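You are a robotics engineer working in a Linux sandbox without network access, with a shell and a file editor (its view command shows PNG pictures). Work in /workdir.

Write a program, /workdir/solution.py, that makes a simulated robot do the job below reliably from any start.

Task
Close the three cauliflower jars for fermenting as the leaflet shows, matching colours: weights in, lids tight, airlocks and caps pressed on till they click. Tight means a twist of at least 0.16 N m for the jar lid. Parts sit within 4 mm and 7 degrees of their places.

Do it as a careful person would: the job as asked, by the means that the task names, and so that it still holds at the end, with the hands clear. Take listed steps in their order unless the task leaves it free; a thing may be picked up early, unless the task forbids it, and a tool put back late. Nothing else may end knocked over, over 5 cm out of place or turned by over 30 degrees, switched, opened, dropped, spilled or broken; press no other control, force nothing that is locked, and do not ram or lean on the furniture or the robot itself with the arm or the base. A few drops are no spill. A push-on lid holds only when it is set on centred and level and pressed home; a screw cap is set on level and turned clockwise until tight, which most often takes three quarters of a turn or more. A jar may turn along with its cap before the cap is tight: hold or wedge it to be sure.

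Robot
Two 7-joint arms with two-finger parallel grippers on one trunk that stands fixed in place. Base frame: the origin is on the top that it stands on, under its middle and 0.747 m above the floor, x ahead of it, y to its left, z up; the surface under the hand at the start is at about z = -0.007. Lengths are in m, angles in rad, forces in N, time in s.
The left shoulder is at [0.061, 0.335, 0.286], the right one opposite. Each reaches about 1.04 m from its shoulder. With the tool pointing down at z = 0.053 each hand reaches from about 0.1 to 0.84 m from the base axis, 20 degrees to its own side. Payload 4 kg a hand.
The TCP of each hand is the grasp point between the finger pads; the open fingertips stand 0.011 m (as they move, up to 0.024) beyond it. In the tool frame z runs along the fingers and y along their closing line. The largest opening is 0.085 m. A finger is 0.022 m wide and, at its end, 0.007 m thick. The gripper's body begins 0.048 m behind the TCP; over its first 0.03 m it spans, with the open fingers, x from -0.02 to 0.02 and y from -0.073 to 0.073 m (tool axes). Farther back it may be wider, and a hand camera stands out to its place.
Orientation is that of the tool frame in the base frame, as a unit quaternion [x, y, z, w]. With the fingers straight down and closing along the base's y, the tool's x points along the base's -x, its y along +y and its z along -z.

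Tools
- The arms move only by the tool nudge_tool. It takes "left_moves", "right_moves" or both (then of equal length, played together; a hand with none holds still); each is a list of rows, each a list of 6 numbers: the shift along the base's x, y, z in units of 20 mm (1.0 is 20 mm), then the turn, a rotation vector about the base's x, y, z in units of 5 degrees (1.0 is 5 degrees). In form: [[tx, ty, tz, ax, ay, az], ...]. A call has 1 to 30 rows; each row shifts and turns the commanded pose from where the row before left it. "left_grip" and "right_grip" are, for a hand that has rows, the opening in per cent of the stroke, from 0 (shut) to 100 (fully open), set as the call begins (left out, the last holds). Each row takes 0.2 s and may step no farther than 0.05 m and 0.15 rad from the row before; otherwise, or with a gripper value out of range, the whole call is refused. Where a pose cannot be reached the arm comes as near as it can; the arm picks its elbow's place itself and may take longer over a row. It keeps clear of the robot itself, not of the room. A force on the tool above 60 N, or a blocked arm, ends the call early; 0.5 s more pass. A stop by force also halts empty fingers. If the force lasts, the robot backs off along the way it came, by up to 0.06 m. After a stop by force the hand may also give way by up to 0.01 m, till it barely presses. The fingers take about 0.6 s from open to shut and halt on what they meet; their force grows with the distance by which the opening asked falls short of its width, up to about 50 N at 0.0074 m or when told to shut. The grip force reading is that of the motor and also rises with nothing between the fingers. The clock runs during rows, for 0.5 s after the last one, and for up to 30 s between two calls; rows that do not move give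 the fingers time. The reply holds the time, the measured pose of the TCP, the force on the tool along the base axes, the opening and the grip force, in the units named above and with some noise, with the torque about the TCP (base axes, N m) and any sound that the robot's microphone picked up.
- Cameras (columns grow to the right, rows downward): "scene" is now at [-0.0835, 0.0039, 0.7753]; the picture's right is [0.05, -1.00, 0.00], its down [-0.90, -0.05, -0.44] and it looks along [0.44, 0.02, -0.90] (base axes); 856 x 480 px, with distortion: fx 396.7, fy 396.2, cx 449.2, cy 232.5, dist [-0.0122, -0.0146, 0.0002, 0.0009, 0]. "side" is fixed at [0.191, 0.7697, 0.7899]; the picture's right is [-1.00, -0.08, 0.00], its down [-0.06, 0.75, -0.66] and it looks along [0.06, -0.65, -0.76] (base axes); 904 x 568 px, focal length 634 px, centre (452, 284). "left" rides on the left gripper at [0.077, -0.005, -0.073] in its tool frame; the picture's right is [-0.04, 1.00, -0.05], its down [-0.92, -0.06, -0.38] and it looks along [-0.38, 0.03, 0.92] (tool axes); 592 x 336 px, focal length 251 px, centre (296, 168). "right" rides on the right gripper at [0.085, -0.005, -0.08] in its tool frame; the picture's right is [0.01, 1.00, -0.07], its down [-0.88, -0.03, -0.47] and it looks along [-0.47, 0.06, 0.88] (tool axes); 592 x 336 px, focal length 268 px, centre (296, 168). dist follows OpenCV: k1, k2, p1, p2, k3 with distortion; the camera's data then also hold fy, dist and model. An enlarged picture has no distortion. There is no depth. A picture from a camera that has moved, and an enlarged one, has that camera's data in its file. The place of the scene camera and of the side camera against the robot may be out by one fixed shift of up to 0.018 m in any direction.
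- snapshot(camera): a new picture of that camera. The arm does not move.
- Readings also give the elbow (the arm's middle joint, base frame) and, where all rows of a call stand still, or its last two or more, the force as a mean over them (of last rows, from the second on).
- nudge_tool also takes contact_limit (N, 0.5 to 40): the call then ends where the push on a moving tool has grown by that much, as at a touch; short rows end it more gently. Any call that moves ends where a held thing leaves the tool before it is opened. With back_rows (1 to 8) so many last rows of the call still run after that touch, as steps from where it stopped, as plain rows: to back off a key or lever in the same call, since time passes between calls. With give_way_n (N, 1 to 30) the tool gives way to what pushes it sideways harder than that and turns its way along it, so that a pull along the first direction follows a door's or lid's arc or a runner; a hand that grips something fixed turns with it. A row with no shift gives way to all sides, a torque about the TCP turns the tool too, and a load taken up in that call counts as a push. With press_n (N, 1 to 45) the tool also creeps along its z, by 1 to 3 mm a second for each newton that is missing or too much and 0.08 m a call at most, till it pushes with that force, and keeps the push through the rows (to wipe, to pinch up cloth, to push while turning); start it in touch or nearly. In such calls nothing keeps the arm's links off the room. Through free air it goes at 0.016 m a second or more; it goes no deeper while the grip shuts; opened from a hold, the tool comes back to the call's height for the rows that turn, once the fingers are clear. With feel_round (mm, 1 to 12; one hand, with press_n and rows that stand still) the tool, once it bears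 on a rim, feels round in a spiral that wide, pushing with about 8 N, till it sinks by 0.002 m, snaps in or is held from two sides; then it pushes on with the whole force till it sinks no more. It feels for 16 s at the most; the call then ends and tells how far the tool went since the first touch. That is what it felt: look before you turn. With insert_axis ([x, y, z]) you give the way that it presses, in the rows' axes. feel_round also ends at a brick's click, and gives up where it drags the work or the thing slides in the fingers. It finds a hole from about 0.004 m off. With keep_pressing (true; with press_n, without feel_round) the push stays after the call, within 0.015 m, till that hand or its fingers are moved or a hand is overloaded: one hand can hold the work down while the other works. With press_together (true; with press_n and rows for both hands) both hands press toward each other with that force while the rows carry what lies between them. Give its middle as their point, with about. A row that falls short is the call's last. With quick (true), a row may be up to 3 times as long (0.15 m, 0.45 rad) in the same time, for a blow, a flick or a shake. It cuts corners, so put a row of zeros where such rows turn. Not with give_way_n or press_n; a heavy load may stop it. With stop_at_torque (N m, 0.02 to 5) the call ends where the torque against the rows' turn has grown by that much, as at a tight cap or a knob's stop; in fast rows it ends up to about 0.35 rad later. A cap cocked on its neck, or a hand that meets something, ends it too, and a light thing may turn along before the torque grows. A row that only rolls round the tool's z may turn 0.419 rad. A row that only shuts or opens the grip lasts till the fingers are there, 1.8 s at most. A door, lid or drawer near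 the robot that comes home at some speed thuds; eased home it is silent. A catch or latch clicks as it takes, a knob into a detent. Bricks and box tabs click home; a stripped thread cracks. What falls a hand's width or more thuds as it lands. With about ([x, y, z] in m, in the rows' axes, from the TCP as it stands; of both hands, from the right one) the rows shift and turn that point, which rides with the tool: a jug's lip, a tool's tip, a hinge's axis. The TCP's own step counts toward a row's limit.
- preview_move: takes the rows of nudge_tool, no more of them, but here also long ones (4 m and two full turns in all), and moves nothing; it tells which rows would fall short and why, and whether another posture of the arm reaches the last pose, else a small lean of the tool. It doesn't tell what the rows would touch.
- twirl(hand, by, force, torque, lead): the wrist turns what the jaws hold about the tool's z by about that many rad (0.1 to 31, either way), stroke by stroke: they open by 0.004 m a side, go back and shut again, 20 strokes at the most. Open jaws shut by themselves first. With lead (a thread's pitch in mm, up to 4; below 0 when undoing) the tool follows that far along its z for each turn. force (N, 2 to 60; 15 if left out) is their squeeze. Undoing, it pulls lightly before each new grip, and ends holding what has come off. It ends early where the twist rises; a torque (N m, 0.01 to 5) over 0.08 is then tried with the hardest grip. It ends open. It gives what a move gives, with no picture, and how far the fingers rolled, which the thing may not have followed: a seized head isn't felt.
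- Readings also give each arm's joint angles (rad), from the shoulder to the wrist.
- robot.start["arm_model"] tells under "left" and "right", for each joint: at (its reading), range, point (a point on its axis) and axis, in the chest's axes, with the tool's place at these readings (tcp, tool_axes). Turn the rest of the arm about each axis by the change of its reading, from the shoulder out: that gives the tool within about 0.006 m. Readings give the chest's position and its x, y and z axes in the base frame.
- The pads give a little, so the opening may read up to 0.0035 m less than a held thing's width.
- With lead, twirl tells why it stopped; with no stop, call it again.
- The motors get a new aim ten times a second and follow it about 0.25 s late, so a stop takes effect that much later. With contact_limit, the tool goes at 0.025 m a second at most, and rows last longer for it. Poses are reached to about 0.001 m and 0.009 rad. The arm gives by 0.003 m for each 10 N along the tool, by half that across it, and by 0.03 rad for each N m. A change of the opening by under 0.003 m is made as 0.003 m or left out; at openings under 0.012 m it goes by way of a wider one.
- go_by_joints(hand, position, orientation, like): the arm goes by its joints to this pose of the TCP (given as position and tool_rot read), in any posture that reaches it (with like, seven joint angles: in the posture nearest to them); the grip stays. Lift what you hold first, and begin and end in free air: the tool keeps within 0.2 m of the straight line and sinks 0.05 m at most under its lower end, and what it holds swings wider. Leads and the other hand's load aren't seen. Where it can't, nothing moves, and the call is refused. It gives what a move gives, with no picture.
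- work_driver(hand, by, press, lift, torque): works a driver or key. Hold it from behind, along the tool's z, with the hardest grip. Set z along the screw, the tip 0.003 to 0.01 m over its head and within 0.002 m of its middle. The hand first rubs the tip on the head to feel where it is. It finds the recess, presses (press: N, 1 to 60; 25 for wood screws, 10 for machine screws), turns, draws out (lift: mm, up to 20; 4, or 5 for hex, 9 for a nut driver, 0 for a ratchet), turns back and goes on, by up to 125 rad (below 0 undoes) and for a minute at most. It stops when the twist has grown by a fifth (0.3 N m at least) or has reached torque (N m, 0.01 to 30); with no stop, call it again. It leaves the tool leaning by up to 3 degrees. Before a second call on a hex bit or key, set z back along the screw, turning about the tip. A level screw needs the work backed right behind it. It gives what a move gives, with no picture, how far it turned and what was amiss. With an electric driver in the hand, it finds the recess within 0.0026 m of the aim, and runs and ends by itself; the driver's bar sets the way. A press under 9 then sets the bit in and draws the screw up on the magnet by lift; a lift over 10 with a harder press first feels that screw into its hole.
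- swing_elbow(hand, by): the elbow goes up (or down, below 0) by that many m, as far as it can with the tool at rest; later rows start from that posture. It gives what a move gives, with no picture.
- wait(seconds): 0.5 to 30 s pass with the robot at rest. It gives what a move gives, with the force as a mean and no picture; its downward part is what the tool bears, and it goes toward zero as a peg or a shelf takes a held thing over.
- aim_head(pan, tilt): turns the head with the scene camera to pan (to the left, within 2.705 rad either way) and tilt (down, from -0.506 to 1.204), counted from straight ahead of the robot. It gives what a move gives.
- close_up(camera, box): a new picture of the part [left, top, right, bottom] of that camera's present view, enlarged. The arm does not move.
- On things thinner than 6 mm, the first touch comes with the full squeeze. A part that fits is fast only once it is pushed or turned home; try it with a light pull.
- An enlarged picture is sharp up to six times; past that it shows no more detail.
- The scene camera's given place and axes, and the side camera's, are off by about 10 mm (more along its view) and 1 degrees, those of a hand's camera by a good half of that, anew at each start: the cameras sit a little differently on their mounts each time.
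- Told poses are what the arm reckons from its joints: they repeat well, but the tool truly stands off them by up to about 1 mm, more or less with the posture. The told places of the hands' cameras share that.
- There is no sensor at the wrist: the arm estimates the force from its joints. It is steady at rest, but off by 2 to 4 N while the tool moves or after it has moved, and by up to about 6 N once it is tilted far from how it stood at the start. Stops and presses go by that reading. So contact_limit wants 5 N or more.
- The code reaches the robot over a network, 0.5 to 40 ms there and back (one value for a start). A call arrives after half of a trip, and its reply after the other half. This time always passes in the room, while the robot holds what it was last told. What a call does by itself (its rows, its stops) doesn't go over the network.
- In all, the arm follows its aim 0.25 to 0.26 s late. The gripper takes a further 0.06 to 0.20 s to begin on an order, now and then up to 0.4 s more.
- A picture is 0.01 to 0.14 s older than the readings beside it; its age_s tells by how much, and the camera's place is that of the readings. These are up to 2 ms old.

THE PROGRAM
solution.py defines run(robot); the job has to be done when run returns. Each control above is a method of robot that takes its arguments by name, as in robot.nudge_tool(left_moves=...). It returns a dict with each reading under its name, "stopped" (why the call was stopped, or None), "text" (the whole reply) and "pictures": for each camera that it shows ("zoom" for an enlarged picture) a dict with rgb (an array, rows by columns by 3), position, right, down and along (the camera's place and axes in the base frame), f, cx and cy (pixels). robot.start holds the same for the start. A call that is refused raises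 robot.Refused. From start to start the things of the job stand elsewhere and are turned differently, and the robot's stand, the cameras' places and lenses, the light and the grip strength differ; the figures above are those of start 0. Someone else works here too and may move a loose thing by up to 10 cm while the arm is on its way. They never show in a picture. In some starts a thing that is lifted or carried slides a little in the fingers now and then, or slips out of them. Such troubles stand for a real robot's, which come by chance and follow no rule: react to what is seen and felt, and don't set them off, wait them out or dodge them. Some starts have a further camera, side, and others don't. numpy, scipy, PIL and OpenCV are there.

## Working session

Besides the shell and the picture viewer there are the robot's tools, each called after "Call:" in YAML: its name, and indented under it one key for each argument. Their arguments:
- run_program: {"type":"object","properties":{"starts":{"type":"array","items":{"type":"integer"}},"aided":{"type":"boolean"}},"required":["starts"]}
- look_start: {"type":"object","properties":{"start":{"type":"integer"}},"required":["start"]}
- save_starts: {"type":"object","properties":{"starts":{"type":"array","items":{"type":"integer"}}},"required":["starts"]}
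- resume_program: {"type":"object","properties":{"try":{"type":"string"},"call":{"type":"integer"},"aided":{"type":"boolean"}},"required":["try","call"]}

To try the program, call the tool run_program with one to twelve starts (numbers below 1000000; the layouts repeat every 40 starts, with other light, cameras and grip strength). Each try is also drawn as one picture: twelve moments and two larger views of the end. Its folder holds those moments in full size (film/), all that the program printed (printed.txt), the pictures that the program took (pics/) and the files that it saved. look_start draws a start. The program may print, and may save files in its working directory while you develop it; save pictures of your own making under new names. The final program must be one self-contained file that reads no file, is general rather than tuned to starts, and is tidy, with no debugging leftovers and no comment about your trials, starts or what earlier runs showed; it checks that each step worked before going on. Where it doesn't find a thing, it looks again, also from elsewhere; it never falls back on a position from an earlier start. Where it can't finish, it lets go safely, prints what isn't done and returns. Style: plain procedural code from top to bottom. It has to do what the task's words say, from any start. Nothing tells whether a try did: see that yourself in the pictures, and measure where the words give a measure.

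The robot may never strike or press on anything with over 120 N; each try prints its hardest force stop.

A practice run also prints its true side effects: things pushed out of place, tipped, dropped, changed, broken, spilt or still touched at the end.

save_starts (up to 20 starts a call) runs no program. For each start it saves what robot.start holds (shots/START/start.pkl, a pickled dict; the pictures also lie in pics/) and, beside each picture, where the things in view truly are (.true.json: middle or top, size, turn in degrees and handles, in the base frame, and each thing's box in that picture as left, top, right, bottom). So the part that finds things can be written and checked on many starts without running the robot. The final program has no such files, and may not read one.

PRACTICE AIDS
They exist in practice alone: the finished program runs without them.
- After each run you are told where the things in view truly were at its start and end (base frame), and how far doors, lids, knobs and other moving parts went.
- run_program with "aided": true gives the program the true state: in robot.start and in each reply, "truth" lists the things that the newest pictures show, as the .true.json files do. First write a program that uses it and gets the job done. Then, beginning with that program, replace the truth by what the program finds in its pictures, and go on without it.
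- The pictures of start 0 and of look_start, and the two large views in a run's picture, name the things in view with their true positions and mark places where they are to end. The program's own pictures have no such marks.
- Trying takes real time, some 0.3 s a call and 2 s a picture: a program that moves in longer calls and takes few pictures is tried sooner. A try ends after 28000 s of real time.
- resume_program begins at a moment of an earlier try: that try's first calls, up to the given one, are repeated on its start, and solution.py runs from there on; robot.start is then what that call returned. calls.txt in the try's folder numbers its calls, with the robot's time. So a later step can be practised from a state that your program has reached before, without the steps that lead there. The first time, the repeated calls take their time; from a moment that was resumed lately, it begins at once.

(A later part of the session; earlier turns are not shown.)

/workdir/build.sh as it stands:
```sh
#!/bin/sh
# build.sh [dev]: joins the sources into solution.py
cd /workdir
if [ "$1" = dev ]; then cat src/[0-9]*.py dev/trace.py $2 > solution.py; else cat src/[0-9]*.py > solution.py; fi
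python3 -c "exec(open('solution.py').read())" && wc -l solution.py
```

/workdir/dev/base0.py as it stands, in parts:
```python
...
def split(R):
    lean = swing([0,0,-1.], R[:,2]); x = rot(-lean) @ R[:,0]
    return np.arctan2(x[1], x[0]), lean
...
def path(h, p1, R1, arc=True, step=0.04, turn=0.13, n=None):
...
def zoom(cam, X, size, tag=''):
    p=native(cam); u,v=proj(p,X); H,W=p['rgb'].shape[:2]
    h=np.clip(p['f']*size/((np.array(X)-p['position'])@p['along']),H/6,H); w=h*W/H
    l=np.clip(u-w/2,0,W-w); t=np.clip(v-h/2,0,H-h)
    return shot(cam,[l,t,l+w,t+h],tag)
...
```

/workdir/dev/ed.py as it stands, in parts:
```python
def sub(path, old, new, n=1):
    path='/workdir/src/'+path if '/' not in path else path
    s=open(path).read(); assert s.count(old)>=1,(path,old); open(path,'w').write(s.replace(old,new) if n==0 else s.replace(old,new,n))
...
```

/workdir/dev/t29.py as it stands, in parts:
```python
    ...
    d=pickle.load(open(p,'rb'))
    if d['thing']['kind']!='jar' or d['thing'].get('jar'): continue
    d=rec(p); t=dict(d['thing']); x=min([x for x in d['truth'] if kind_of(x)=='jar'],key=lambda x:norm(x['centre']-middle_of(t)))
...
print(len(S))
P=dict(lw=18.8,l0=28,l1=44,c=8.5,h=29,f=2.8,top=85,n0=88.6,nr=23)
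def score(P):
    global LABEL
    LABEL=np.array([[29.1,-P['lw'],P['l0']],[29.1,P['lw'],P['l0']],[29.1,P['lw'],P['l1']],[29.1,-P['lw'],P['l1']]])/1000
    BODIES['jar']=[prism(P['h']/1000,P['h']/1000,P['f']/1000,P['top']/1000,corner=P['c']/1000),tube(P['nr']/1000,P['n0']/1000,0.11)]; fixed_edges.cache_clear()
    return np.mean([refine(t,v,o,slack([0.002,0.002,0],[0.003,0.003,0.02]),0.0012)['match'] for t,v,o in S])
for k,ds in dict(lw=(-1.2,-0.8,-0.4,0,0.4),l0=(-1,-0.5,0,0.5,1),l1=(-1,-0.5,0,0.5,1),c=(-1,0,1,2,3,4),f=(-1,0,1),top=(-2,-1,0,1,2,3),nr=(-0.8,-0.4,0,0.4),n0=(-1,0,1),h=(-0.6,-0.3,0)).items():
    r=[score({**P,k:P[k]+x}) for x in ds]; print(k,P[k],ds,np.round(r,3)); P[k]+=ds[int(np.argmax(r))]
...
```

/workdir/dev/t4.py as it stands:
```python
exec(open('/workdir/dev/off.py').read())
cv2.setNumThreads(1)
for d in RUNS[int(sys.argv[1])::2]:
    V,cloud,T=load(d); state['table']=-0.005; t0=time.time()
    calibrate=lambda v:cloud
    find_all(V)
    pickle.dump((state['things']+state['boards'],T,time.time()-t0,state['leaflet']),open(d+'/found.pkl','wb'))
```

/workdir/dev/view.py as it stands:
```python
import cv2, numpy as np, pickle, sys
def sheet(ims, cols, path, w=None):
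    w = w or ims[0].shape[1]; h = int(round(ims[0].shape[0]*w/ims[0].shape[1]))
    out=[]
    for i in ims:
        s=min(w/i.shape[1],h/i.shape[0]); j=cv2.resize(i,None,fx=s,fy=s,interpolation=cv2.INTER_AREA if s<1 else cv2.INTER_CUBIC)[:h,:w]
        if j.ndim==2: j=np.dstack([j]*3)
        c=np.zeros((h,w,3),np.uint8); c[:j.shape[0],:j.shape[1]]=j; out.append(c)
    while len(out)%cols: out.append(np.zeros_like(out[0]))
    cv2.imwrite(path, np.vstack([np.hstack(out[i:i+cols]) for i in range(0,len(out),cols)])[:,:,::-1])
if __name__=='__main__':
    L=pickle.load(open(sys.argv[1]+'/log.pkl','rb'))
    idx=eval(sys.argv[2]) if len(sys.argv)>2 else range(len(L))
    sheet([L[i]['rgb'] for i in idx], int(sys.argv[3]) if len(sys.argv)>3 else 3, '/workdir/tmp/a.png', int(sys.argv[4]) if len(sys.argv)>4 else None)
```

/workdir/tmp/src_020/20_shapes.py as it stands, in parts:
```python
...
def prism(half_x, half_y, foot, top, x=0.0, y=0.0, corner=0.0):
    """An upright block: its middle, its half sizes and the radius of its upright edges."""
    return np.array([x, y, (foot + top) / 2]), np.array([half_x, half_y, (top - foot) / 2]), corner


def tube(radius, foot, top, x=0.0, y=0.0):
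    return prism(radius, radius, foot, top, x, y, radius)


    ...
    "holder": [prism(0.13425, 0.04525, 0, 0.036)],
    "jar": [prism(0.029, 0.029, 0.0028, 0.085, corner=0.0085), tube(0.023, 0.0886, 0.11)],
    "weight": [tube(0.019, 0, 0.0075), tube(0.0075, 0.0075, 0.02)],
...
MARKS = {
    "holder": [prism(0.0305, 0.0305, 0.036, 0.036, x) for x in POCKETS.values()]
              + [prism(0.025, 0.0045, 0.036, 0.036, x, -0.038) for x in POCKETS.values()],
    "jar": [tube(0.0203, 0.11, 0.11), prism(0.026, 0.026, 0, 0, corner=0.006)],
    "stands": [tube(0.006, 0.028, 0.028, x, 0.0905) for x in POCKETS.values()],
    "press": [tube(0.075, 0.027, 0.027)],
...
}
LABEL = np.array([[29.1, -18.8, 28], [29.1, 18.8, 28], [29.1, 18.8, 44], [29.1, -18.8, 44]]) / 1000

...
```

```bash
cd /workdir && python3 - <<'E'
s=open('dev/t29.py').read()
s=s.replace("P=dict(lw=18.8,l0=28,l1=44,c=8.5,h=29,f=2.8,top=85,n0=88.6,nr=23)","P=dict(lw=18,l0=28.5,l1=44.3,c=11.5,h=29,f=3.2,top=84.6,n0=88.6,nr=23.4,ir=20.3,H=110,fr=26)")
s=s.replace("P['n0']/1000,0.11)];","P['n0']/1000,P['H']/1000)]; MARKS['jar']=[tube(P['ir']/1000,P['H']/1000,P['H']/1000),prism(P['fr']/1000,P['fr']/1000,0,0,corner=0.009)];")
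a=s.index("dict(lw=(-1.2"); b=s.index(".items():",a)
s=s[:a]+"dict(nr=(-0.2,0,0.2,0.4,0.7),n0=(-0.5,0,0.5),ir=(-0.8,-0.4,0,0.4,0.8),H=(-1,-0.5,0,0.5,1),h=(-0.2,0,0.2,0.4),fr=(-1,0,1,2))"+s[b:]
s=s.replace("or d['thing'].get('jar'): continue","or bool(d['thing'].get('jar'))!=(len(sys.argv)>2): continue")
open('dev/t29.py','w').write(s)
E
export OMP_NUM_THREADS=1; (python3 dev/t29.py hold; python3 dev/t29.py check) > tmp/o1 & python3 dev/t29.py check aim > tmp/o2; wait; cat tmp/o1 tmp/o2
```

```text
41
nr 23.4 (-0.2, 0, 0.2, 0.4, 0.7) [0.619 0.625 0.625 0.618 0.597]
n0 88.6 (-0.5, 0, 0.5) [0.624 0.625 0.613]
ir 20.3 (-0.8, -0.4, 0, 0.4, 0.8) [0.621 0.622 0.625 0.63  0.634]
H 110 (-1, -0.5, 0, 0.5, 1) [0.617 0.631 0.634 0.632 0.632]
h 29 (-0.2, 0, 0.2, 0.4) [0.634 0.634 0.618 0.59 ]
fr 26 (-1, 0, 1, 2) [0.634 0.634 0.626 0.632]
{'lw': 18, 'l0': 28.5, 'l1': 44.3, 'c': 11.5, 'h': 29, 'f': 3.2, 'top': 84.6, 'n0': 88.6, 'nr': 23.4, 'ir': 21.1, 'H': 110, 'fr': 25}
42
nr 23.4 (-0.2, 0, 0.2, 0.4, 0.7) [0.665 0.668 0.66  0.639 0.596]
n0 88.6 (-0.5, 0, 0.5) [0.666 0.668 0.668]
ir 20.3 (-0.8, -0.4, 0, 0.4, 0.8) [0.632 0.66  0.668 0.657 0.66 ]
H 110 (-1, -0.5, 0, 0.5, 1) [0.675 0.681 0.668 0.643 0.619]
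h 29 (-0.2, 0, 0.2, 0.4) [0.671 0.681 0.68  0.667]
fr 26 (-1, 0, 1, 2) [0.681 0.681 0.678 0.672]
{'lw': 18, 'l0': 28.5, 'l1': 44.3, 'c': 11.5, 'h': 29, 'f': 3.2, 'top': 84.6, 'n0': 88.6, 'nr': 23.4, 'ir': 20.3, 'H': 109.5, 'fr': 25}
84
nr 23.4 (-0.2, 0, 0.2, 0.4, 0.7) [0.713 0.72  0.711 0.684 0.634]
n0 88.6 (-0.5, 0, 0.5) [0.72  0.72  0.719]
ir 20.3 (-0.8, -0.4, 0, 0.4, 0.8) [0.66  0.706 0.72  0.69  0.687]
H 110 (-1, -0.5, 0, 0.5, 1) [0.712 0.723 0.72  0.71  0.692]
h 29 (-0.2, 0, 0.2, 0.4) [0.714 0.723 0.724 0.712]
fr 26 (-1, 0, 1, 2) [0.724 0.724 0.724 0.724]
{'lw': 18, 'l0': 28.5, 'l1': 44.3, 'c': 11.5, 'h': 29.2, 'f': 3.2, 'top': 84.6, 'n0': 88.6, 'nr': 23.4, 'ir': 20.3, 'H': 109.5, 'fr': 25}
```

```bash
cd /workdir && python3 - <<'E'
exec(open('dev/ed.py').read())
sub('20_shapes.py','prism(0.029, 0.029, 0.0028, 0.085, corner=0.0085), tube(0.023, 0.0886, 0.11)','prism(0.029, 0.029, 0.0032, 0.0846, corner=0.0115), tube(0.0234, 0.0886, 0.1098)')
sub('20_shapes.py','tube(0.0203, 0.11, 0.11), prism(0.026, 0.026, 0, 0, corner=0.006)','tube(0.0203, 0.1097, 0.1097), prism(0.026, 0.026, 0, 0, corner=0.009)')
sub('20_shapes.py','[[29.1, -18.8, 28], [29.1, 18.8, 28], [29.1, 18.8, 44], [29.1, -18.8, 44]]','[[29.1, -18, 28.5], [29.1, 18, 28.5], [29.1, 18, 44.3], [29.1, -18, 44.3]]')
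E
export OMP_NUM_THREADS=1; time (python3 dev/t4.py 0 > tmp/o1 & python3 dev/t4.py 1 > tmp/o2; wait); tail -3 tmp/o1 | cut -c1-200; python3 dev/t5.py | tail -20 | cut -c1-200
```

```text
time 15.794622898101807
holder 20 match [0.82 0.83 0.83 0.83 0.86 0.89]
   err [ 0.25  0.14 -0.05] [0.53 0.6  0.5 ] [1.16 1.05 1.02] tilt err [0. 0. 0. 0.]
jar 60 match [0.44 0.45 0.49 0.49 0.62 0.74]
   err [-0.08 -0.03 -0.14] [0.79 0.76 0.5 ] [3.54 3.44 1.12] tilt err [0.   0.   0.02 0.94]
  yaw [0.63 0.63 0.64 0.65 0.7  0.75 1.07 1.17 1.73 1.81 2.99 8.8 ]
weight 60 match [0.43 0.63 0.67 0.68 0.78 0.86]
   err [ 0.24  0.12 -0.01] [0.75 0.81 0.58] [2.46 2.44 1.91] tilt err [0.   0.35 2.82 2.97]
lid 60 match [0.78 0.79 0.83 0.85 0.9  0.94]
   err [ 0.01 -0.02 -0.  ] [0.61 0.53 0.61] [1.49 1.19 1.22] tilt err [0.   0.   0.   0.12]
airlock 60 match [0.39 0.4  0.4  0.41 0.52 0.77]
   err [ 0.04  0.13 -0.35] [0.66 0.62 0.75] [1.47 1.6  2.2 ] tilt err [0.72 1.87 2.27 2.29]
cap 60 match [0.75 0.77 0.8  0.83 0.9  0.95]
   err [0.17 0.1  0.12] [0.62 0.75 0.49] [1.69 1.76 1.07] tilt err [0.   0.   1.42 2.03]
real	2m37.714s
user	5m8.740s
sys	0m0.639s
Traceback (most recent call last):
  File "/workdir/dev/t5.py", line 18, in <module>
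    print(kind,len(G),'match',np.sort([r[1]['match'] for r in G])[[0,1,2,3,len(G)//2,-1]])
                              ~~~~~~~~~~~~~~~~~~~~~~~~~~~~~~~~~~~^^^^^^^^^^^^^^^^^^^^^^^^
IndexError: index 0 is out of bounds for axis 0 with size 0
```

```bash
cd /workdir && ./build.sh && cp -r src tmp/src_021 && grep -n "truth\|pickle\|open(" solution.py
```

```text
1713 solution.py
```

Call:
run_program:
  starts: [20,21,22,23,24,25,26,27]
  aided: false

```text
start 20: the program ran to its end; ended at 1292 s after 536 calls; force stops 0; side effects: none; picture: runs/021_start20/film.png
truly, at the start (base frame, m): jar holder middle [0.351, 0.161, 0.01], turned -89.0 degrees; turmeric cauliflower jar middle [0.255, 0.337, 0.055], turned -115.0 degrees; pickle weight middle [0.225, 0.525, 0.009], turned 125.0 degrees; beet cauliflower jar middle [0.351, 0.466, 0.055], turned 153.0 degrees; pickle weight middle [0.308, -0.112, 0.009], turned -109.0 degrees; chilli cauliflower jar middle [0.351, 0.567, 0.055], turned -74.0 degrees; pickle weight middle [0.35, 0.36, 0.009], turned 120.0 degrees; jar lid middle [0.333, -0.216, 0.015], turned 133.0 degrees; airlock middle [0.472, -0.035, 0.015], turned -168.0 degrees; airlock cap middle [0.27, -0.229, 0.006], turned 0.0 degrees; jar lid middle [0.369, -0.133, 0.015], turned -60.0 degrees; airlock middle [0.446, -0.142, 0.041], turned -92.0 degrees; airlock cap middle [0.283, -0.018, 0.006], turned -35.0 degrees; jar lid middle [0.34, -0.055, 0.015], turned 165.0 degrees; airlock middle [0.471, -0.196, 0.015], turned 21.0 degrees; airlock cap middle [0.262, 0.468, 0.006], turned -169.0 degrees
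truly, at the end (base frame, m): jar holder middle [0.342, 0.162, 0.01], turned -98.0 degrees; turmeric cauliflower jar middle [0.354, 0.25, 0.061], turned -98.0 degrees; pickle weight middle [0.225, 0.525, 0.009], turned 125.0 degrees; beet cauliflower jar middle [0.342, 0.161, 0.061], turned -8.0 degrees; pickle weight middle [0.353, 0.25, 0.104], turned -93.0 degrees; chilli cauliflower jar middle [0.351, 0.567, 0.055], turned -74.0 degrees; pickle weight middle [0.342, 0.161, 0.104], turned 66.0 degrees; jar lid middle [0.354, 0.25, 0.116], turned -7.0 degrees; airlock middle [0.354, 0.25, 0.154], turned 74.0 degrees; airlock cap middle [0.354, 0.25, 0.186], turned -98.0 degrees; jar lid middle [0.342, 0.161, 0.116], turned 161.0 degrees; airlock middle [0.342, 0.161, 0.154], turned -55.0 degrees; airlock cap middle [0.342, 0.161, 0.186], turned 69.0 degrees; jar lid middle [0.339, -0.056, 0.015], turned 165.0 degrees; airlock middle [0.471, -0.196, 0.015], turned 21.0 degrees; airlock cap middle [0.262, 0.468, 0.006], turned -169.0 degrees
red jar: it isn't to be found.
yellow airlock: it has been moved.
yellow airlock: the lid isn't where it should be.
The yellow jar is closed.
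The purple jar is closed.
The red jar is not done; it lacks: jar, weight, lid, airlock, cap.

start 21: the program ran to its end; ended at 805 s after 426 calls; force stops 0; side effects: none; picture: runs/021_start21/film.png
truly, at the start (base frame, m): jar holder middle [0.346, 0.061, 0.013], turned -101.0 degrees; turmeric cauliflower jar middle [0.439, 0.455, 0.058], turned -119.0 degrees; pickle weight middle [0.258, -0.145, 0.013], turned -74.0 degrees; beet cauliflower jar middle [0.439, 0.33, 0.058], turned 88.0 degrees; pickle weight middle [0.255, 0.4, 0.005], turned 5.0 degrees; chilli cauliflower jar middle [0.405, 0.256, 0.058], turned 149.0 degrees; pickle weight middle [0.24, -0.225, 0.013], turned -124.0 degrees; jar lid middle [0.332, -0.306, 0.019], turned 136.0 degrees; airlock middle [0.357, -0.14, 0.019], turned 57.0 degrees; airlock cap middle [0.29, 0.315, 0.01], turned 16.0 degrees; jar lid middle [0.362, -0.237, 0.019], turned 69.0 degrees; airlock middle [0.461, -0.206, 0.019], turned -96.0 degrees; airlock cap middle [0.314, 0.464, 0.01], turned 125.0 degrees; jar lid middle [0.448, -0.081, 0.011], turned -27.0 degrees; airlock middle [0.429, -0.326, 0.045], turned -97.0 degrees; airlock cap middle [0.278, -0.282, 0.01], turned -58.0 degrees
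truly, at the end (base frame, m): jar holder middle [0.345, 0.061, 0.013], turned -103.0 degrees; turmeric cauliflower jar middle [0.365, 0.147, 0.064], turned -104.0 degrees; pickle weight middle [0.344, 0.062, 0.108], turned -66.0 degrees; beet cauliflower jar middle [0.345, 0.062, 0.064], turned 76.0 degrees; pickle weight middle [0.365, 0.145, 0.108], turned -31.0 degrees; chilli cauliflower jar middle [0.325, -0.025, 0.064], turned -13.0 degrees; pickle weight middle [0.324, -0.025, 0.108], turned -114.0 degrees; jar lid middle [0.365, 0.147, 0.12], turned 10.0 degrees; airlock middle [0.365, 0.147, 0.157], turned -84.0 degrees; airlock cap middle [0.365, 0.147, 0.189], turned 28.0 degrees; jar lid middle [0.345, 0.062, 0.12], turned -13.0 degrees; airlock middle [0.345, 0.062, 0.157], turned -150.0 degrees; airlock cap middle [0.345, 0.062, 0.189], turned 46.0 degrees; jar lid middle [0.325, -0.025, 0.12], turned -107.0 degrees; airlock middle [0.325, -0.025, 0.157], turned -41.0 degrees; airlock cap middle [0.325, -0.025, 0.189], turned -25.0 degrees
The yellow jar is closed.
The purple jar is closed.
The red jar is closed.

start 22: the program ran to its end; ended at 990 s after 506 calls; force stops 0; side effects: none; picture: runs/021_start22/film.png
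truly, at the start (base frame, m): jar holder middle [0.306, 0.074, 0.016], turned 2.0 degrees; turmeric cauliflower jar middle [0.394, 0.29, 0.061], turned -140.0 degrees; pickle weight middle [0.178, 0.399, 0.008], turned 146.0 degrees; beet cauliflower jar middle [0.367, 0.18, 0.061], turned 147.0 degrees; pickle weight middle [0.184, 0.289, 0.012], turned -172.0 degrees; chilli cauliflower jar middle [0.372, 0.473, 0.053], turned 28.0 degrees; pickle weight middle [0.241, -0.251, 0.016], turned -46.0 degrees; jar lid middle [0.325, -0.318, 0.021], turned -52.0 degrees; airlock middle [0.402, -0.265, 0.021], turned 110.0 degrees; airlock cap middle [0.252, 0.293, 0.012], turned -5.0 degrees; jar lid middle [0.298, -0.155, 0.021], turned -25.0 degrees; airlock middle [0.378, -0.195, 0.021], turned 122.0 degrees; airlock cap middle [0.213, -0.34, 0.012], turned -163.0 degrees; jar lid middle [0.315, -0.229, 0.021], turned 9.0 degrees; airlock middle [0.411, -0.317, 0.047], turned -86.0 degrees; airlock cap middle [0.224, -0.16, 0.012], turned -132.0 degrees
truly, at the end (base frame, m): jar holder middle [0.306, 0.074, 0.016], turned 2.0 degrees; turmeric cauliflower jar middle [0.218, 0.072, 0.067], turned -179.0 degrees; pickle weight middle [0.306, 0.075, 0.111], turned 81.0 degrees; beet cauliflower jar middle [0.307, 0.074, 0.067], turned -180.0 degrees; pickle weight middle [0.393, 0.076, 0.111], turned -107.0 degrees; chilli cauliflower jar middle [0.395, 0.076, 0.067], turned 1.0 degrees; pickle weight middle [0.218, 0.073, 0.111], turned -3.0 degrees; jar lid middle [0.218, 0.072, 0.123], turned -163.0 degrees; airlock middle [0.218, 0.072, 0.16], turned -150.0 degrees; airlock cap middle [0.218, 0.072, 0.192], turned -25.0 degrees; jar lid middle [0.307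, 0.074, 0.123], turned 178.0 degrees; airlock middle [0.307, 0.074, 0.16], turned -151.0 degrees; airlock cap middle [0.307, 0.074, 0.192], turned -116.0 degrees; jar lid middle [0.395, 0.076, 0.123], turned -147.0 degrees; airlock middle [0.395, 0.076, 0.16], turned -38.0 degrees; airlock cap middle [0.395, 0.076, 0.192], turned -107.0 degrees
purple airlock: stopped (right hand): the held thing left the tool; the commanded pose is now the measured one.
The yellow jar is closed.
The purple jar is closed.
The red jar is closed.

start 23: the program ran to its end; ended at 998 s after 525 calls; force stops 0; side effects: none; picture: runs/021_start23/film.png
truly, at the start (base frame, m): jar holder middle [0.322, 0.049, 0.015], turned 4.0 degrees; turmeric cauliflower jar middle [0.37, 0.301, 0.06], turned 159.0 degrees; pickle weight middle [0.314, 0.427, 0.015], turned 110.0 degrees; beet cauliflower jar middle [0.402, 0.204, 0.06], turned 23.0 degrees; pickle weight middle [0.244, 0.287, 0.011], turned 169.0 degrees; chilli cauliflower jar middle [0.46, 0.411, 0.06], turned -166.0 degrees; pickle weight middle [0.23, -0.141, 0.015], turned -57.0 degrees; jar lid middle [0.291, -0.366, 0.02], turned -178.0 degrees; airlock middle [0.494, -0.125, 0.012], turned -130.0 degrees; airlock cap middle [0.273, 0.227, 0.011], turned -44.0 degrees; jar lid middle [0.342, -0.175, 0.02], turned -32.0 degrees; airlock middle [0.423, -0.234, 0.02], turned 62.0 degrees; airlock cap middle [0.229, -0.247, 0.011], turned -147.0 degrees; jar lid middle [0.315, -0.266, 0.02], turned 161.0 degrees; airlock middle [0.368, -0.336, 0.02], turned 111.0 degrees; airlock cap middle [0.222, -0.32, 0.011], turned -171.0 degrees
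truly, at the end (base frame, m): jar holder middle [0.322, 0.049, 0.015], turned 4.0 degrees; turmeric cauliflower jar middle [0.234, 0.043, 0.066], turned 91.0 degrees; pickle weight middle [0.234, 0.044, 0.11], turned 23.0 degrees; beet cauliflower jar middle [0.322, 0.049, 0.066], turned 92.0 degrees; pickle weight middle [0.409, 0.053, 0.11], turned 127.0 degrees; chilli cauliflower jar middle [0.41, 0.054, 0.066], turned -178.0 degrees; pickle weight middle [0.321, 0.05, 0.11], turned -63.0 degrees; jar lid middle [0.234, 0.043, 0.122], turned 69.0 degrees; airlock middle [0.234, 0.043, 0.159], turned 82.0 degrees; airlock cap middle [0.234, 0.043, 0.191], turned -84.0 degrees; jar lid middle [0.322, 0.049, 0.122], turned -166.0 degrees; airlock middle [0.322, 0.049, 0.159], turned -30.0 degrees; airlock cap middle [0.322, 0.049, 0.191], turned -82.0 degrees; jar lid middle [0.41, 0.054, 0.122], turned 27.0 degrees; airlock middle [0.41, 0.054, 0.159], turned -123.0 degrees; airlock cap middle [0.41, 0.054, 0.191], turned -122.0 degrees
purple cap: the cap isn't where it should be.
purple cap: the cap isn't where it should be.
The yellow jar is closed.
The purple jar is closed.
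The red jar is closed.

start 24: the program ran to its end; ended at 1095 s after 562 calls; force stops 0; side effects: none; picture: runs/021_start24/film.png
truly, at the start (base frame, m): jar holder middle [0.284, 0.043, 0.017], turned -86.0 degrees; turmeric cauliflower jar middle [0.231, 0.443, 0.062], turned 77.0 degrees; pickle weight middle [0.227, -0.271, 0.016], turned -24.0 degrees; beet cauliflower jar middle [0.279, 0.348, 0.062], turned 94.0 degrees; pickle weight middle [0.179, 0.328, 0.016], turned 166.0 degrees; chilli cauliflower jar middle [0.333, 0.43, 0.062], turned -139.0 degrees; pickle weight middle [0.168, 0.202, 0.008], turned 156.0 degrees; jar lid middle [0.316, -0.343, 0.022], turned 85.0 degrees; airlock middle [0.39, -0.183, 0.022], turned 65.0 degrees; airlock cap middle [0.168, 0.453, 0.013], turned 160.0 degrees; jar lid middle [0.282, -0.148, 0.022], turned 67.0 degrees; airlock middle [0.475, -0.219, 0.014], turned -46.0 degrees; airlock cap middle [0.202, -0.33, 0.013], turned -164.0 degrees; jar lid middle [0.337, -0.231, 0.022], turned 139.0 degrees; airlock middle [0.383, -0.309, 0.022], turned -57.0 degrees; airlock cap middle [0.162, -0.126, 0.005], turned -79.0 degrees
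truly, at the end (base frame, m): jar holder middle [0.282, 0.043, 0.017], turned -90.0 degrees; turmeric cauliflower jar middle [0.281, 0.131, 0.068], turned 90.0 degrees; pickle weight middle [0.281, 0.131, 0.111], turned -2.0 degrees; beet cauliflower jar middle [0.281, 0.044, 0.068], turned 1.0 degrees; pickle weight middle [0.283, -0.044, 0.111], turned 75.0 degrees; chilli cauliflower jar middle [0.283, -0.045, 0.068], turned 89.0 degrees; pickle weight middle [0.282, 0.044, 0.111], turned 170.0 degrees; jar lid middle [0.281, 0.131, 0.123], turned -29.0 degrees; airlock middle [0.281, 0.131, 0.161], turned -120.0 degrees; airlock cap middle [0.281, 0.131, 0.193], turned 74.0 degrees; jar lid middle [0.281, 0.044, 0.123], turned 1.0 degrees; airlock middle [0.281, 0.044, 0.161], turned -119.0 degrees; airlock cap middle [0.281, 0.044, 0.193], turned -115.0 degrees; jar lid middle [0.283, -0.045, 0.123], turned -16.0 degrees; airlock middle [0.283, -0.045, 0.161], turned -100.0 degrees; airlock cap middle [0.283, -0.045, 0.193], turned 172.0 degrees
yellow jar: the holder isn't where it should be.
The yellow jar is closed.
The purple jar is closed.
The red jar is closed.

start 25: the program ran to its end; ended at 959 s after 492 calls; force stops 0; side effects: none; picture: runs/021_start25/film.png
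truly, at the start (base frame, m): jar holder middle [0.331, -0.003, 0.018], turned -106.0 degrees; turmeric cauliflower jar middle [0.44, 0.184, 0.063], turned 167.0 degrees; pickle weight middle [0.24, -0.358, 0.018], turned 12.0 degrees; beet cauliflower jar middle [0.334, 0.38, 0.063], turned 129.0 degrees; pickle weight middle [0.364, 0.223, 0.018], turned 71.0 degrees; chilli cauliflower jar middle [0.466, 0.378, 0.063], turned -155.0 degrees; pickle weight middle [0.254, 0.165, 0.01], turned -163.0 degrees; jar lid middle [0.333, -0.368, 0.023], turned 53.0 degrees; airlock middle [0.401, -0.154, 0.015], turned -172.0 degrees; airlock cap middle [0.296, 0.249, 0.014], turned 159.0 degrees; jar lid middle [0.367, -0.227, 0.023], turned -60.0 degrees; airlock middle [0.438, -0.323, 0.023], turned -10.0 degrees; airlock cap middle [0.229, -0.264, 0.014], turned 64.0 degrees; jar lid middle [0.35, -0.295, 0.023], turned -86.0 degrees; airlock middle [0.414, -0.375, 0.023], turned -147.0 degrees; airlock cap middle [0.196, -0.169, 0.006], turned -162.0 degrees
truly, at the end (base frame, m): jar holder middle [0.331, -0.003, 0.018], turned -107.0 degrees; turmeric cauliflower jar middle [0.356, 0.082, 0.069], turned 164.0 degrees; pickle weight middle [0.305, -0.087, 0.113], turned 59.0 degrees; beet cauliflower jar middle [0.331, -0.003, 0.069], turned -18.0 degrees; pickle weight middle [0.356, 0.082, 0.113], turned 58.0 degrees; chilli cauliflower jar middle [0.306, -0.087, 0.069], turned 161.0 degrees; pickle weight middle [0.332, -0.003, 0.113], turned -157.0 degrees; jar lid middle [0.356, 0.082, 0.124], turned -97.0 degrees; airlock middle [0.356, 0.082, 0.162], turned -137.0 degrees; airlock cap middle [0.356, 0.082, 0.194], turned 144.0 degrees; jar lid middle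 [0.331, -0.003, 0.124], turned 124.0 degrees; airlock middle [0.331, -0.003, 0.162], turned -139.0 degrees; airlock cap middle [0.331, -0.003, 0.194], turned 93.0 degrees; jar lid middle [0.306, -0.087, 0.124], turned 143.0 degrees; airlock middle [0.306, -0.087, 0.162], turned -143.0 degrees; airlock cap middle [0.306, -0.087, 0.194], turned -133.0 degrees
red jar: stopped in row 6 (left hand): the held thing left the tool; the commanded pose is now the measured one.
The yellow jar is closed.
The purple jar is closed.
The red jar is closed.

start 26: the program ran to its end; ended at 877 s after 459 calls; force stops 0; side effects: none; picture: runs/021_start26/film.png
truly, at the start (base frame, m): jar holder middle [0.357, 0.044, 0.017], turned 82.0 degrees; turmeric cauliflower jar middle [0.371, 0.425, 0.062], turned 81.0 degrees; pickle weight middle [0.291, -0.227, 0.017], turned -137.0 degrees; beet cauliflower jar middle [0.39, 0.229, 0.062], turned -172.0 degrees; pickle weight middle [0.274, 0.319, 0.017], turned 97.0 degrees; chilli cauliflower jar middle [0.362, 0.326, 0.062], turned -41.0 degrees; pickle weight middle [0.418, 0.323, 0.017], turned 18.0 degrees; jar lid middle [0.369, -0.354, 0.022], turned 53.0 degrees; airlock middle [0.44, -0.124, 0.022], turned -38.0 degrees; airlock cap middle [0.263, 0.267, 0.013], turned 160.0 degrees; jar lid middle [0.352, -0.16, 0.022], turned 180.0 degrees; airlock middle [0.481, -0.263, 0.025], turned 39.0 degrees; airlock cap middle [0.276, -0.329, 0.013], turned -50.0 degrees; jar lid middle [0.358, -0.23, 0.022], turned 66.0 degrees; airlock middle [0.458, -0.332, 0.048], turned -88.0 degrees; airlock cap middle [0.241, -0.153, 0.013], turned 25.0 degrees
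truly, at the end (base frame, m): jar holder middle [0.357, 0.045, 0.017], turned 82.0 degrees; turmeric cauliflower jar middle [0.344, -0.042, 0.068], turned -10.0 degrees; pickle weight middle [0.356, 0.045, 0.112], turned -129.0 degrees; beet cauliflower jar middle [0.357, 0.045, 0.068], turned 170.0 degrees; pickle weight middle [0.344, -0.042, 0.112], turned 18.0 degrees; chilli cauliflower jar middle [0.37, 0.132, 0.068], turned -98.0 degrees; pickle weight middle [0.369, 0.132, 0.112], turned 7.0 degrees; jar lid middle [0.344, -0.042, 0.124], turned -69.0 degrees; airlock middle [0.344, -0.042, 0.161], turned -144.0 degrees; airlock cap middle [0.344, -0.042, 0.193], turned 151.0 degrees; jar lid middle [0.357, 0.045, 0.124], turned 57.0 degrees; airlock middle [0.357, 0.045, 0.161], turned -151.0 degrees; airlock cap middle [0.357, 0.045, 0.193], turned 9.0 degrees; jar lid middle [0.37, 0.132, 0.124], turned -76.0 degrees; airlock middle [0.37, 0.132, 0.161], turned -27.0 degrees; airlock cap middle [0.37, 0.132, 0.193], turned 38.0 degrees
The yellow jar is closed.
The purple jar is closed.
The red jar is closed.

start 27: the program ran to its end; ended at 908 s after 464 calls; force stops 0; side effects: none; picture: runs/021_start27/film.png
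truly, at the start (base frame, m): jar holder middle [0.383, 0.122, 0.011], turned -93.0 degrees; turmeric cauliflower jar middle [0.473, 0.455, 0.052], turned -8.0 degrees; pickle weight middle [0.239, -0.21, 0.011], turned -150.0 degrees; beet cauliflower jar middle [0.338, 0.509, 0.056], turned -23.0 degrees; pickle weight middle [0.255, 0.512, 0.011], turned 13.0 degrees; chilli cauliflower jar middle [0.4, 0.349, 0.056], turned -97.0 degrees; pickle weight middle [0.273, 0.296, 0.011], turned -122.0 degrees; jar lid middle [0.329, -0.087, 0.016], turned 109.0 degrees; airlock middle [0.582, -0.054, 0.008], turned 4.0 degrees; airlock cap middle [0.303, 0.385, 0.007], turned -74.0 degrees; jar lid middle [0.317, -0.247, 0.016], turned -162.0 degrees; airlock middle [0.439, -0.13, 0.016], turned -50.0 degrees; airlock cap middle [0.252, -0.068, 0.007], turned 55.0 degrees; jar lid middle [0.333, -0.165, 0.016], turned 149.0 degrees; airlock middle [0.378, -0.234, 0.016], turned 145.0 degrees; airlock cap middle [0.259, -0.121, 0.007], turned 145.0 degrees
truly, at the end (base frame, m): jar holder middle [0.383, 0.122, 0.011], turned -94.0 degrees; turmeric cauliflower jar middle [0.389, 0.21, 0.062], turned -94.0 degrees; pickle weight middle [0.382, 0.124, 0.106], turned -130.0 degrees; beet cauliflower jar middle [0.382, 0.123, 0.062], turned 176.0 degrees; pickle weight middle [0.378, 0.035, 0.106], turned -60.0 degrees; chilli cauliflower jar middle [0.377, 0.035, 0.062], turned 175.0 degrees; pickle weight middle [0.388, 0.208, 0.106], turned -145.0 degrees; jar lid middle [0.389, 0.21, 0.117], turned 38.0 degrees; airlock middle [0.389, 0.21, 0.155], turned 103.0 degrees; airlock cap middle [0.389, 0.21, 0.187], turned -96.0 degrees; jar lid middle [0.382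, 0.123, 0.117], turned 36.0 degrees; airlock middle [0.382, 0.123, 0.155], turned -127.0 degrees; airlock cap middle [0.382, 0.123, 0.187], turned 53.0 degrees; jar lid middle [0.377, 0.035, 0.117], turned 8.0 degrees; airlock middle [0.377, 0.035, 0.155], turned 102.0 degrees; airlock cap middle [0.377, 0.035, 0.187], turned 143.0 degrees
red airlock: the airlock isn't where it should be.
The yellow jar is closed.
The purple jar is closed.
The red jar is closed.
```

```bash
cd /workdir; cat runs/021_start24/calls.txt | sed -n 68,82p | cut -c1-160; ls runs/021_start24/pics | sed -n 20,40p | tr '\n' ' '
```

```text
68 163.8 s nudge_tool
69 165.8 s nudge_tool
70 169.2 s go_by_joints
71 170.5 s nudge_tool
72 170.5 s close_up
73 170.8 s close_up
74 172.5 s nudge_tool
75 174.4 s go_by_joints
76 176.1 s nudge_tool
77 179.6 s nudge_tool
78 180.7 s nudge_tool
79 181.6 s nudge_tool
80 182.8 s nudge_tool
81 189.4 s go_by_joints
82 190.7 s nudge_tool
023_zoom.png 027_zoom.json 027_zoom.png 031_zoom.json 031_zoom.png 034_zoom.json 034_zoom.png 038_zoom.json 038_zoom.png 041_zoom.json 041_zoom.png 045_zoom.json 045_zoom.png 049_zoom.json 049_zoom.png 053_zoom.json 053_zoom.png 058_zoom.json 058_zoom.png 062_zoom.json 062_zoom.png 
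```

```bash
cd /workdir && python3 - <<'E'
import glob,re
for d in ('021_start23',):
    L=open('runs/%s/calls.txt'%d).read().split('\n')
    print(len(L)); 
print(open('runs/021_start23/printed.txt').read())
E
ls runs/021_start23/pics | grep -c png; ls runs/021_start23/pics | grep png | tail -32 | tr '\n' ' '
```

```text
526
purple cap: the cap isn't where it should be.
purple cap: the cap isn't where it should be.
The yellow jar is closed.
The purple jar is closed.
The red jar is closed.

104
411_zoom.png 424_zoom.png 430_zoom.png 431_zoom.png 441_zoom.png 449_zoom.png 454_zoom.png 457_zoom.png 460_zoom.png 463_zoom.png 466_zoom.png 469_zoom.png 473_zoom.png 476_zoom.png 479_zoom.png 483_zoom.png 486_zoom.png 489_zoom.png 493_zoom.png 496_zoom.png 499_zoom.png 502_zoom.png 505_zoom.png 508_zoom.png 514_zoom.png 515_zoom.png 526_zoom.png 533_zoom.png 547_zoom.png 553_zoom.png 554_zoom.png 564_zoom.png 
```

```bash
cd /workdir && ls runs/021_start24/pics | grep png | sed -n 24,44p | tr '\n' ' '; python3 - <<'E'
import sys,glob,cv2
sys.path.insert(0,'dev')
from view import sheet
a=sorted(glob.glob('runs/021_start24/pics/*zoom.png')); b=lambda n:'runs/021_start23/pics/%s_zoom.png'%n
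ims=[cv2.imread(p)[...,::-1].copy() for p in [a[18],a[21],a[22],b(449),b(454),b(466),b(479),b(483),b(496)]]
sheet(ims,3,'/workdir/tmp/a.png',500)
E
```

```text
076_zoom.png 082_zoom.png 089_zoom.png 090_zoom.png 102_zoom.png 105_zoom.png 109_zoom.png 112_zoom.png 116_zoom.png 119_zoom.png 123_zoom.png 126_zoom.png 130_zoom.png 138_zoom.png 139_zoom.png 151_zoom.png 159_zoom.png 160_zoom.png 172_zoom.png 183_zoom.png 184_zoom.png 
```

View /workdir/tmp/a.png

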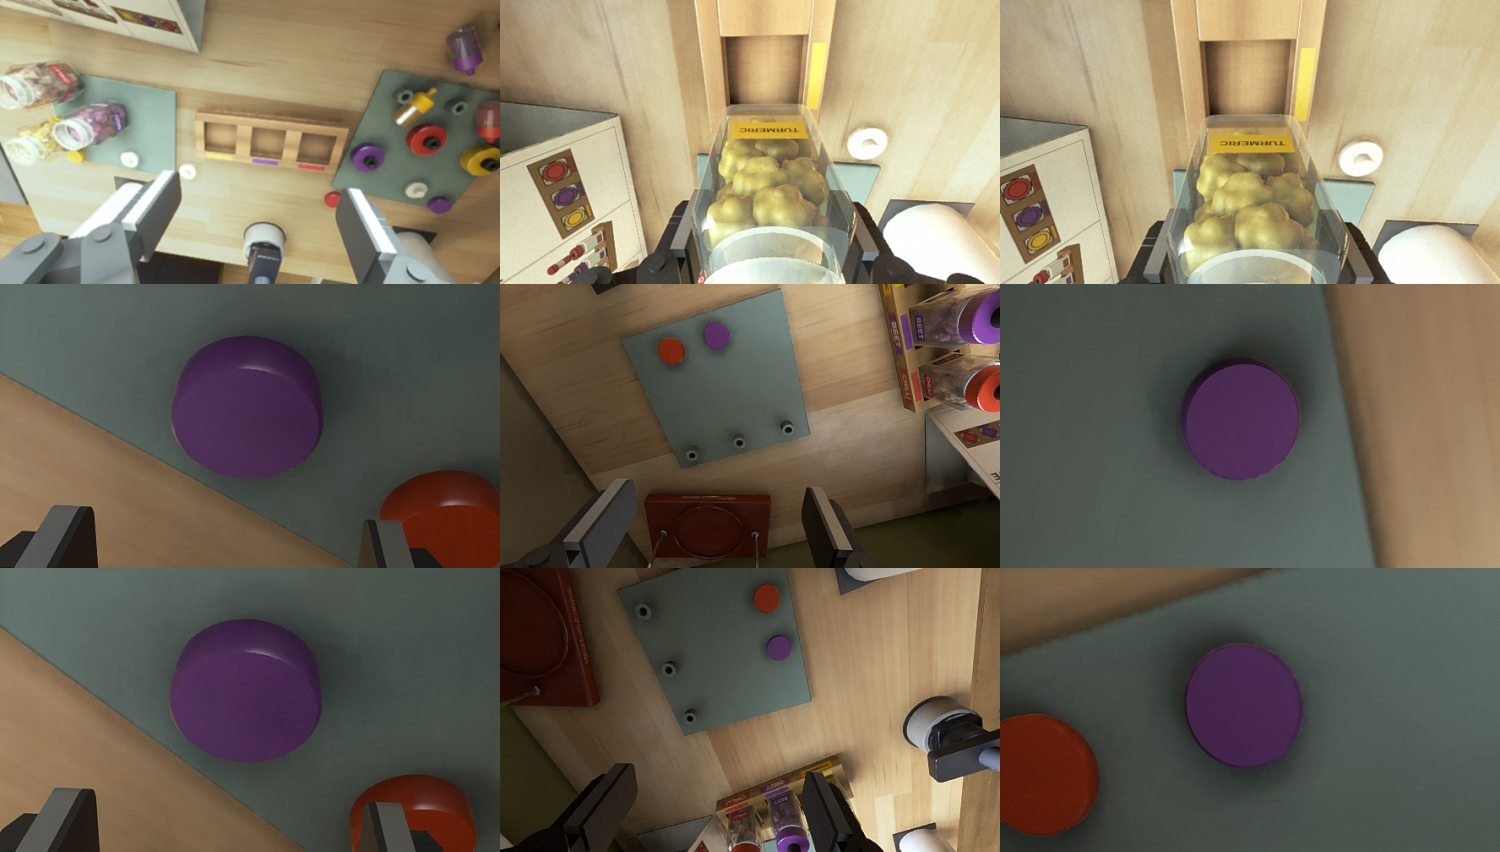

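Call:
save_starts:
  starts: [80,81,82,83,84,85,86,87,88,89,90,91,92,93,94,95,96,97,98,99]

```text
shots/80: start.pkl, pics/000_scene.true.json, pics/000_right.true.json, pics/000_left.true.json, pics/000_side.true.json
shots/81: start.pkl, pics/000_scene.true.json, pics/000_right.true.json, pics/000_left.true.json, pics/000_side.true.json
shots/82: start.pkl, pics/000_scene.true.json, pics/000_right.true.json, pics/000_left.true.json, pics/000_side.true.json
shots/83: start.pkl, pics/000_scene.true.json, pics/000_right.true.json, pics/000_left.true.json, pics/000_side.true.json
shots/84: start.pkl, pics/000_scene.true.json, pics/000_right.true.json, pics/000_left.true.json, pics/000_side.true.json
shots/85: start.pkl, pics/000_scene.true.json, pics/000_right.true.json, pics/000_left.true.json, pics/000_side.true.json
shots/86: start.pkl, pics/000_scene.true.json, pics/000_right.true.json, pics/000_left.true.json, pics/000_side.true.json
shots/87: start.pkl, pics/000_scene.true.json, pics/000_right.true.json, pics/000_left.true.json, pics/000_side.true.json
shots/88: start.pkl, pics/000_scene.true.json, pics/000_right.true.json, pics/000_left.true.json, pics/000_side.true.json
shots/89: start.pkl, pics/000_scene.true.json, pics/000_right.true.json, pics/000_left.true.json, pics/000_side.true.json
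shots/90: start.pkl, pics/000_scene.true.json, pics/000_right.true.json, pics/000_left.true.json, pics/000_side.true.json
shots/91: start.pkl, pics/000_scene.true.json, pics/000_right.true.json, pics/000_left.true.json, pics/000_side.true.json
shots/92: start.pkl, pics/000_scene.true.json, pics/000_right.true.json, pics/000_left.true.json, pics/000_side.true.json
shots/93: start.pkl, pics/000_scene.true.json, pics/000_right.true.json, pics/000_left.true.json, pics/000_side.true.json
shots/94: start.pkl, pics/000_scene.true.json, pics/000_right.true.json, pics/000_left.true.json, pics/000_side.true.json
shots/95: start.pkl, pics/000_scene.true.json, pics/000_right.true.json, pics/000_left.true.json, pics/000_side.true.json
shots/96: start.pkl, pics/000_scene.true.json, pics/000_right.true.json, pics/000_left.true.json, pics/000_side.true.json
shots/97: start.pkl, pics/000_scene.true.json, pics/000_right.true.json, pics/000_left.true.json, pics/000_side.true.json
shots/98: start.pkl, pics/000_scene.true.json, pics/000_right.true.json, pics/000_left.true.json, pics/000_side.true.json
shots/99: start.pkl, pics/000_scene.true.json, pics/000_right.true.json, pics/000_left.true.json, pics/000_side.true.json
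```

Call:
save_starts:
  starts: [20,23,24,27,60,61,62,63,64,65,66,67,100,101,102,103,104,105,106,107]

```text
shots/20: start.pkl, pics/000_scene.true.json, pics/000_right.true.json, pics/000_left.true.json, pics/000_side.true.json
shots/23: start.pkl, pics/000_scene.true.json, pics/000_right.true.json, pics/000_left.true.json, pics/000_side.true.json
shots/24: start.pkl, pics/000_scene.true.json, pics/000_right.true.json, pics/000_left.true.json, pics/000_side.true.json
shots/27: start.pkl, pics/000_scene.true.json, pics/000_right.true.json, pics/000_left.true.json, pics/000_side.true.json
shots/60: start.pkl, pics/000_scene.true.json, pics/000_right.true.json, pics/000_left.true.json, pics/000_side.true.json
shots/61: start.pkl, pics/000_scene.true.json, pics/000_right.true.json, pics/000_left.true.json, pics/000_side.true.json
shots/62: start.pkl, pics/000_scene.true.json, pics/000_right.true.json, pics/000_left.true.json, pics/000_side.true.json
shots/63: start.pkl, pics/000_scene.true.json, pics/000_right.true.json, pics/000_left.true.json, pics/000_side.true.json
shots/64: start.pkl, pics/000_scene.true.json, pics/000_right.true.json, pics/000_left.true.json, pics/000_side.true.json
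shots/65: start.pkl, pics/000_scene.true.json, pics/000_right.true.json, pics/000_left.true.json, pics/000_side.true.json
shots/66: start.pkl, pics/000_scene.true.json, pics/000_right.true.json, pics/000_left.true.json, pics/000_side.true.json
shots/67: start.pkl, pics/000_scene.true.json, pics/000_right.true.json, pics/000_left.true.json, pics/000_side.true.json
shots/100: start.pkl, pics/000_scene.true.json, pics/000_right.true.json, pics/000_left.true.json, pics/000_side.true.json
shots/101: start.pkl, pics/000_scene.true.json, pics/000_right.true.json, pics/000_left.true.json, pics/000_side.true.json
shots/102: start.pkl, pics/000_scene.true.json, pics/000_right.true.json, pics/000_left.true.json, pics/000_side.true.json
shots/103: start.pkl, pics/000_scene.true.json, pics/000_right.true.json, pics/000_left.true.json, pics/000_side.true.json
shots/104: start.pkl, pics/000_scene.true.json, pics/000_right.true.json, pics/000_left.true.json, pics/000_side.true.json
shots/105: start.pkl, pics/000_scene.true.json, pics/000_right.true.json, pics/000_left.true.json, pics/000_side.true.json
shots/106: start.pkl, pics/000_scene.true.json, pics/000_right.true.json, pics/000_left.true.json, pics/000_side.true.json
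shots/107: start.pkl, pics/000_scene.true.json, pics/000_right.true.json, pics/000_left.true.json, pics/000_side.true.json
```

Call:
save_starts:
  starts: [120,121,122,123,124,125,126,127,128,129,130,131,132,133,134,135,136,137,138,139]

```text
shots/120: start.pkl, pics/000_scene.true.json, pics/000_right.true.json, pics/000_left.true.json, pics/000_side.true.json
shots/121: start.pkl, pics/000_scene.true.json, pics/000_right.true.json, pics/000_left.true.json, pics/000_side.true.json
shots/122: start.pkl, pics/000_scene.true.json, pics/000_right.true.json, pics/000_left.true.json, pics/000_side.true.json
shots/123: start.pkl, pics/000_scene.true.json, pics/000_right.true.json, pics/000_left.true.json, pics/000_side.true.json
shots/124: start.pkl, pics/000_scene.true.json, pics/000_right.true.json, pics/000_left.true.json, pics/000_side.true.json
shots/125: start.pkl, pics/000_scene.true.json, pics/000_right.true.json, pics/000_left.true.json, pics/000_side.true.json
shots/126: start.pkl, pics/000_scene.true.json, pics/000_right.true.json, pics/000_left.true.json, pics/000_side.true.json
shots/127: start.pkl, pics/000_scene.true.json, pics/000_right.true.json, pics/000_left.true.json, pics/000_side.true.json
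shots/128: start.pkl, pics/000_scene.true.json, pics/000_right.true.json, pics/000_left.true.json, pics/000_side.true.json
shots/129: start.pkl, pics/000_scene.true.json, pics/000_right.true.json, pics/000_left.true.json, pics/000_side.true.json
shots/130: start.pkl, pics/000_scene.true.json, pics/000_right.true.json, pics/000_left.true.json, pics/000_side.true.json
shots/131: start.pkl, pics/000_scene.true.json, pics/000_right.true.json, pics/000_left.true.json, pics/000_side.true.json
shots/132: start.pkl, pics/000_scene.true.json, pics/000_right.true.json, pics/000_left.true.json, pics/000_side.true.json
shots/133: start.pkl, pics/000_scene.true.json, pics/000_right.true.json, pics/000_left.true.json, pics/000_side.true.json
shots/134: start.pkl, pics/000_scene.true.json, pics/000_right.true.json, pics/000_left.true.json, pics/000_side.true.json
shots/135: start.pkl, pics/000_scene.true.json, pics/000_right.true.json, pics/000_left.true.json, pics/000_side.true.json
shots/136: start.pkl, pics/000_scene.true.json, pics/000_right.true.json, pics/000_left.true.json, pics/000_side.true.json
shots/137: start.pkl, pics/000_scene.true.json, pics/000_right.true.json, pics/000_left.true.json, pics/000_side.true.json
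shots/138: start.pkl, pics/000_scene.true.json, pics/000_right.true.json, pics/000_left.true.json, pics/000_side.true.json
shots/139: start.pkl, pics/000_scene.true.json, pics/000_right.true.json, pics/000_left.true.json, pics/000_side.true.json
```

```bash
cd /workdir && cat > dev/light.py <<'E'
import glob,cv2,numpy as np,os
R=[]
for d in glob.glob('/workdir/shots/*'):
    for h in ('left','right'):
        im=cv2.imread(d+'/pics/000_%s.png'%h)[:230,:,::-1]; g=im.mean(2)
        t=1.5*np.log(cv2.GaussianBlur(im.astype(np.float32),(0,0),0.8)/180+1/3); t-=0.5*t.mean(2,keepdims=True)
        m=np.sqrt((cv2.Sobel(t,cv2.CV_32F,1,0,scale=1/8)**2+cv2.Sobel(t,cv2.CV_32F,0,1,scale=1/8)**2).sum(2))
        R.append((os.path.basename(d)+h[0],np.median(g),(im.max(2)>250).mean()*100,np.percentile(m,25)*1000,100*im[...,0].mean()/im[...,2].mean(),100*im[...,1].mean()/im[...,::2].mean()))
for k,n in enumerate(('median','clip','noise','r/b','g'),1):
    S=sorted(R,key=lambda r:r[k]); print(n,*['%s:%.1f'%(r[0],r[k]) for r in S[:6]],'... %.1f ...'%S[len(S)//2][k],*['%s:%.1f'%(r[0],r[k]) for r in S[-6:]])
print([(r[0],np.round(r[1:]).tolist()) for r in R if r[0] in('23r','24l','24r')])
E
python3 dev/light.py
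```

```text
median 6r:60.7 65r:73.7 105r:73.7 13r:74.7 91l:78.0 16r:79.7 ... 113.7 ... 124l:162.0 5l:166.7 80l:174.3 27l:175.3 4l:177.0 66l:187.7
clip 3l:0.0 84l:0.0 84r:0.0 87l:0.0 64r:0.0 134r:0.0 ... 0.0 ... 27r:17.7 80l:19.6 4l:20.5 27l:20.5 61l:21.2 66l:30.6
noise 1l:3.2 13l:3.5 4l:3.7 27l:3.9 81l:3.9 124l:4.2 ... 7.3 ... 3r:10.8 86r:10.9 91r:11.0 88r:11.8 14r:12.7 105r:14.7
r/b 1l:121.8 107l:121.9 95l:125.5 5l:125.7 24l:127.5 83l:129.0 ... 158.5 ... 122r:216.2 0r:217.0 86r:218.7 103r:229.2 90r:245.6 126r:247.0
g 10r:86.0 104r:89.8 124l:89.8 91r:90.1 94r:90.8 137r:91.0 ... 101.1 ... 97r:110.8 126r:111.1 90l:111.2 101l:111.6 96l:112.6 135r:114.0
[('23r', [82.0, 0.0, 7.0, 163.0, 97.0]), ('24l', [147.0, 0.0, 7.0, 127.0, 105.0]), ('24r', [91.0, 0.0, 6.0, 152.0, 98.0])]
```

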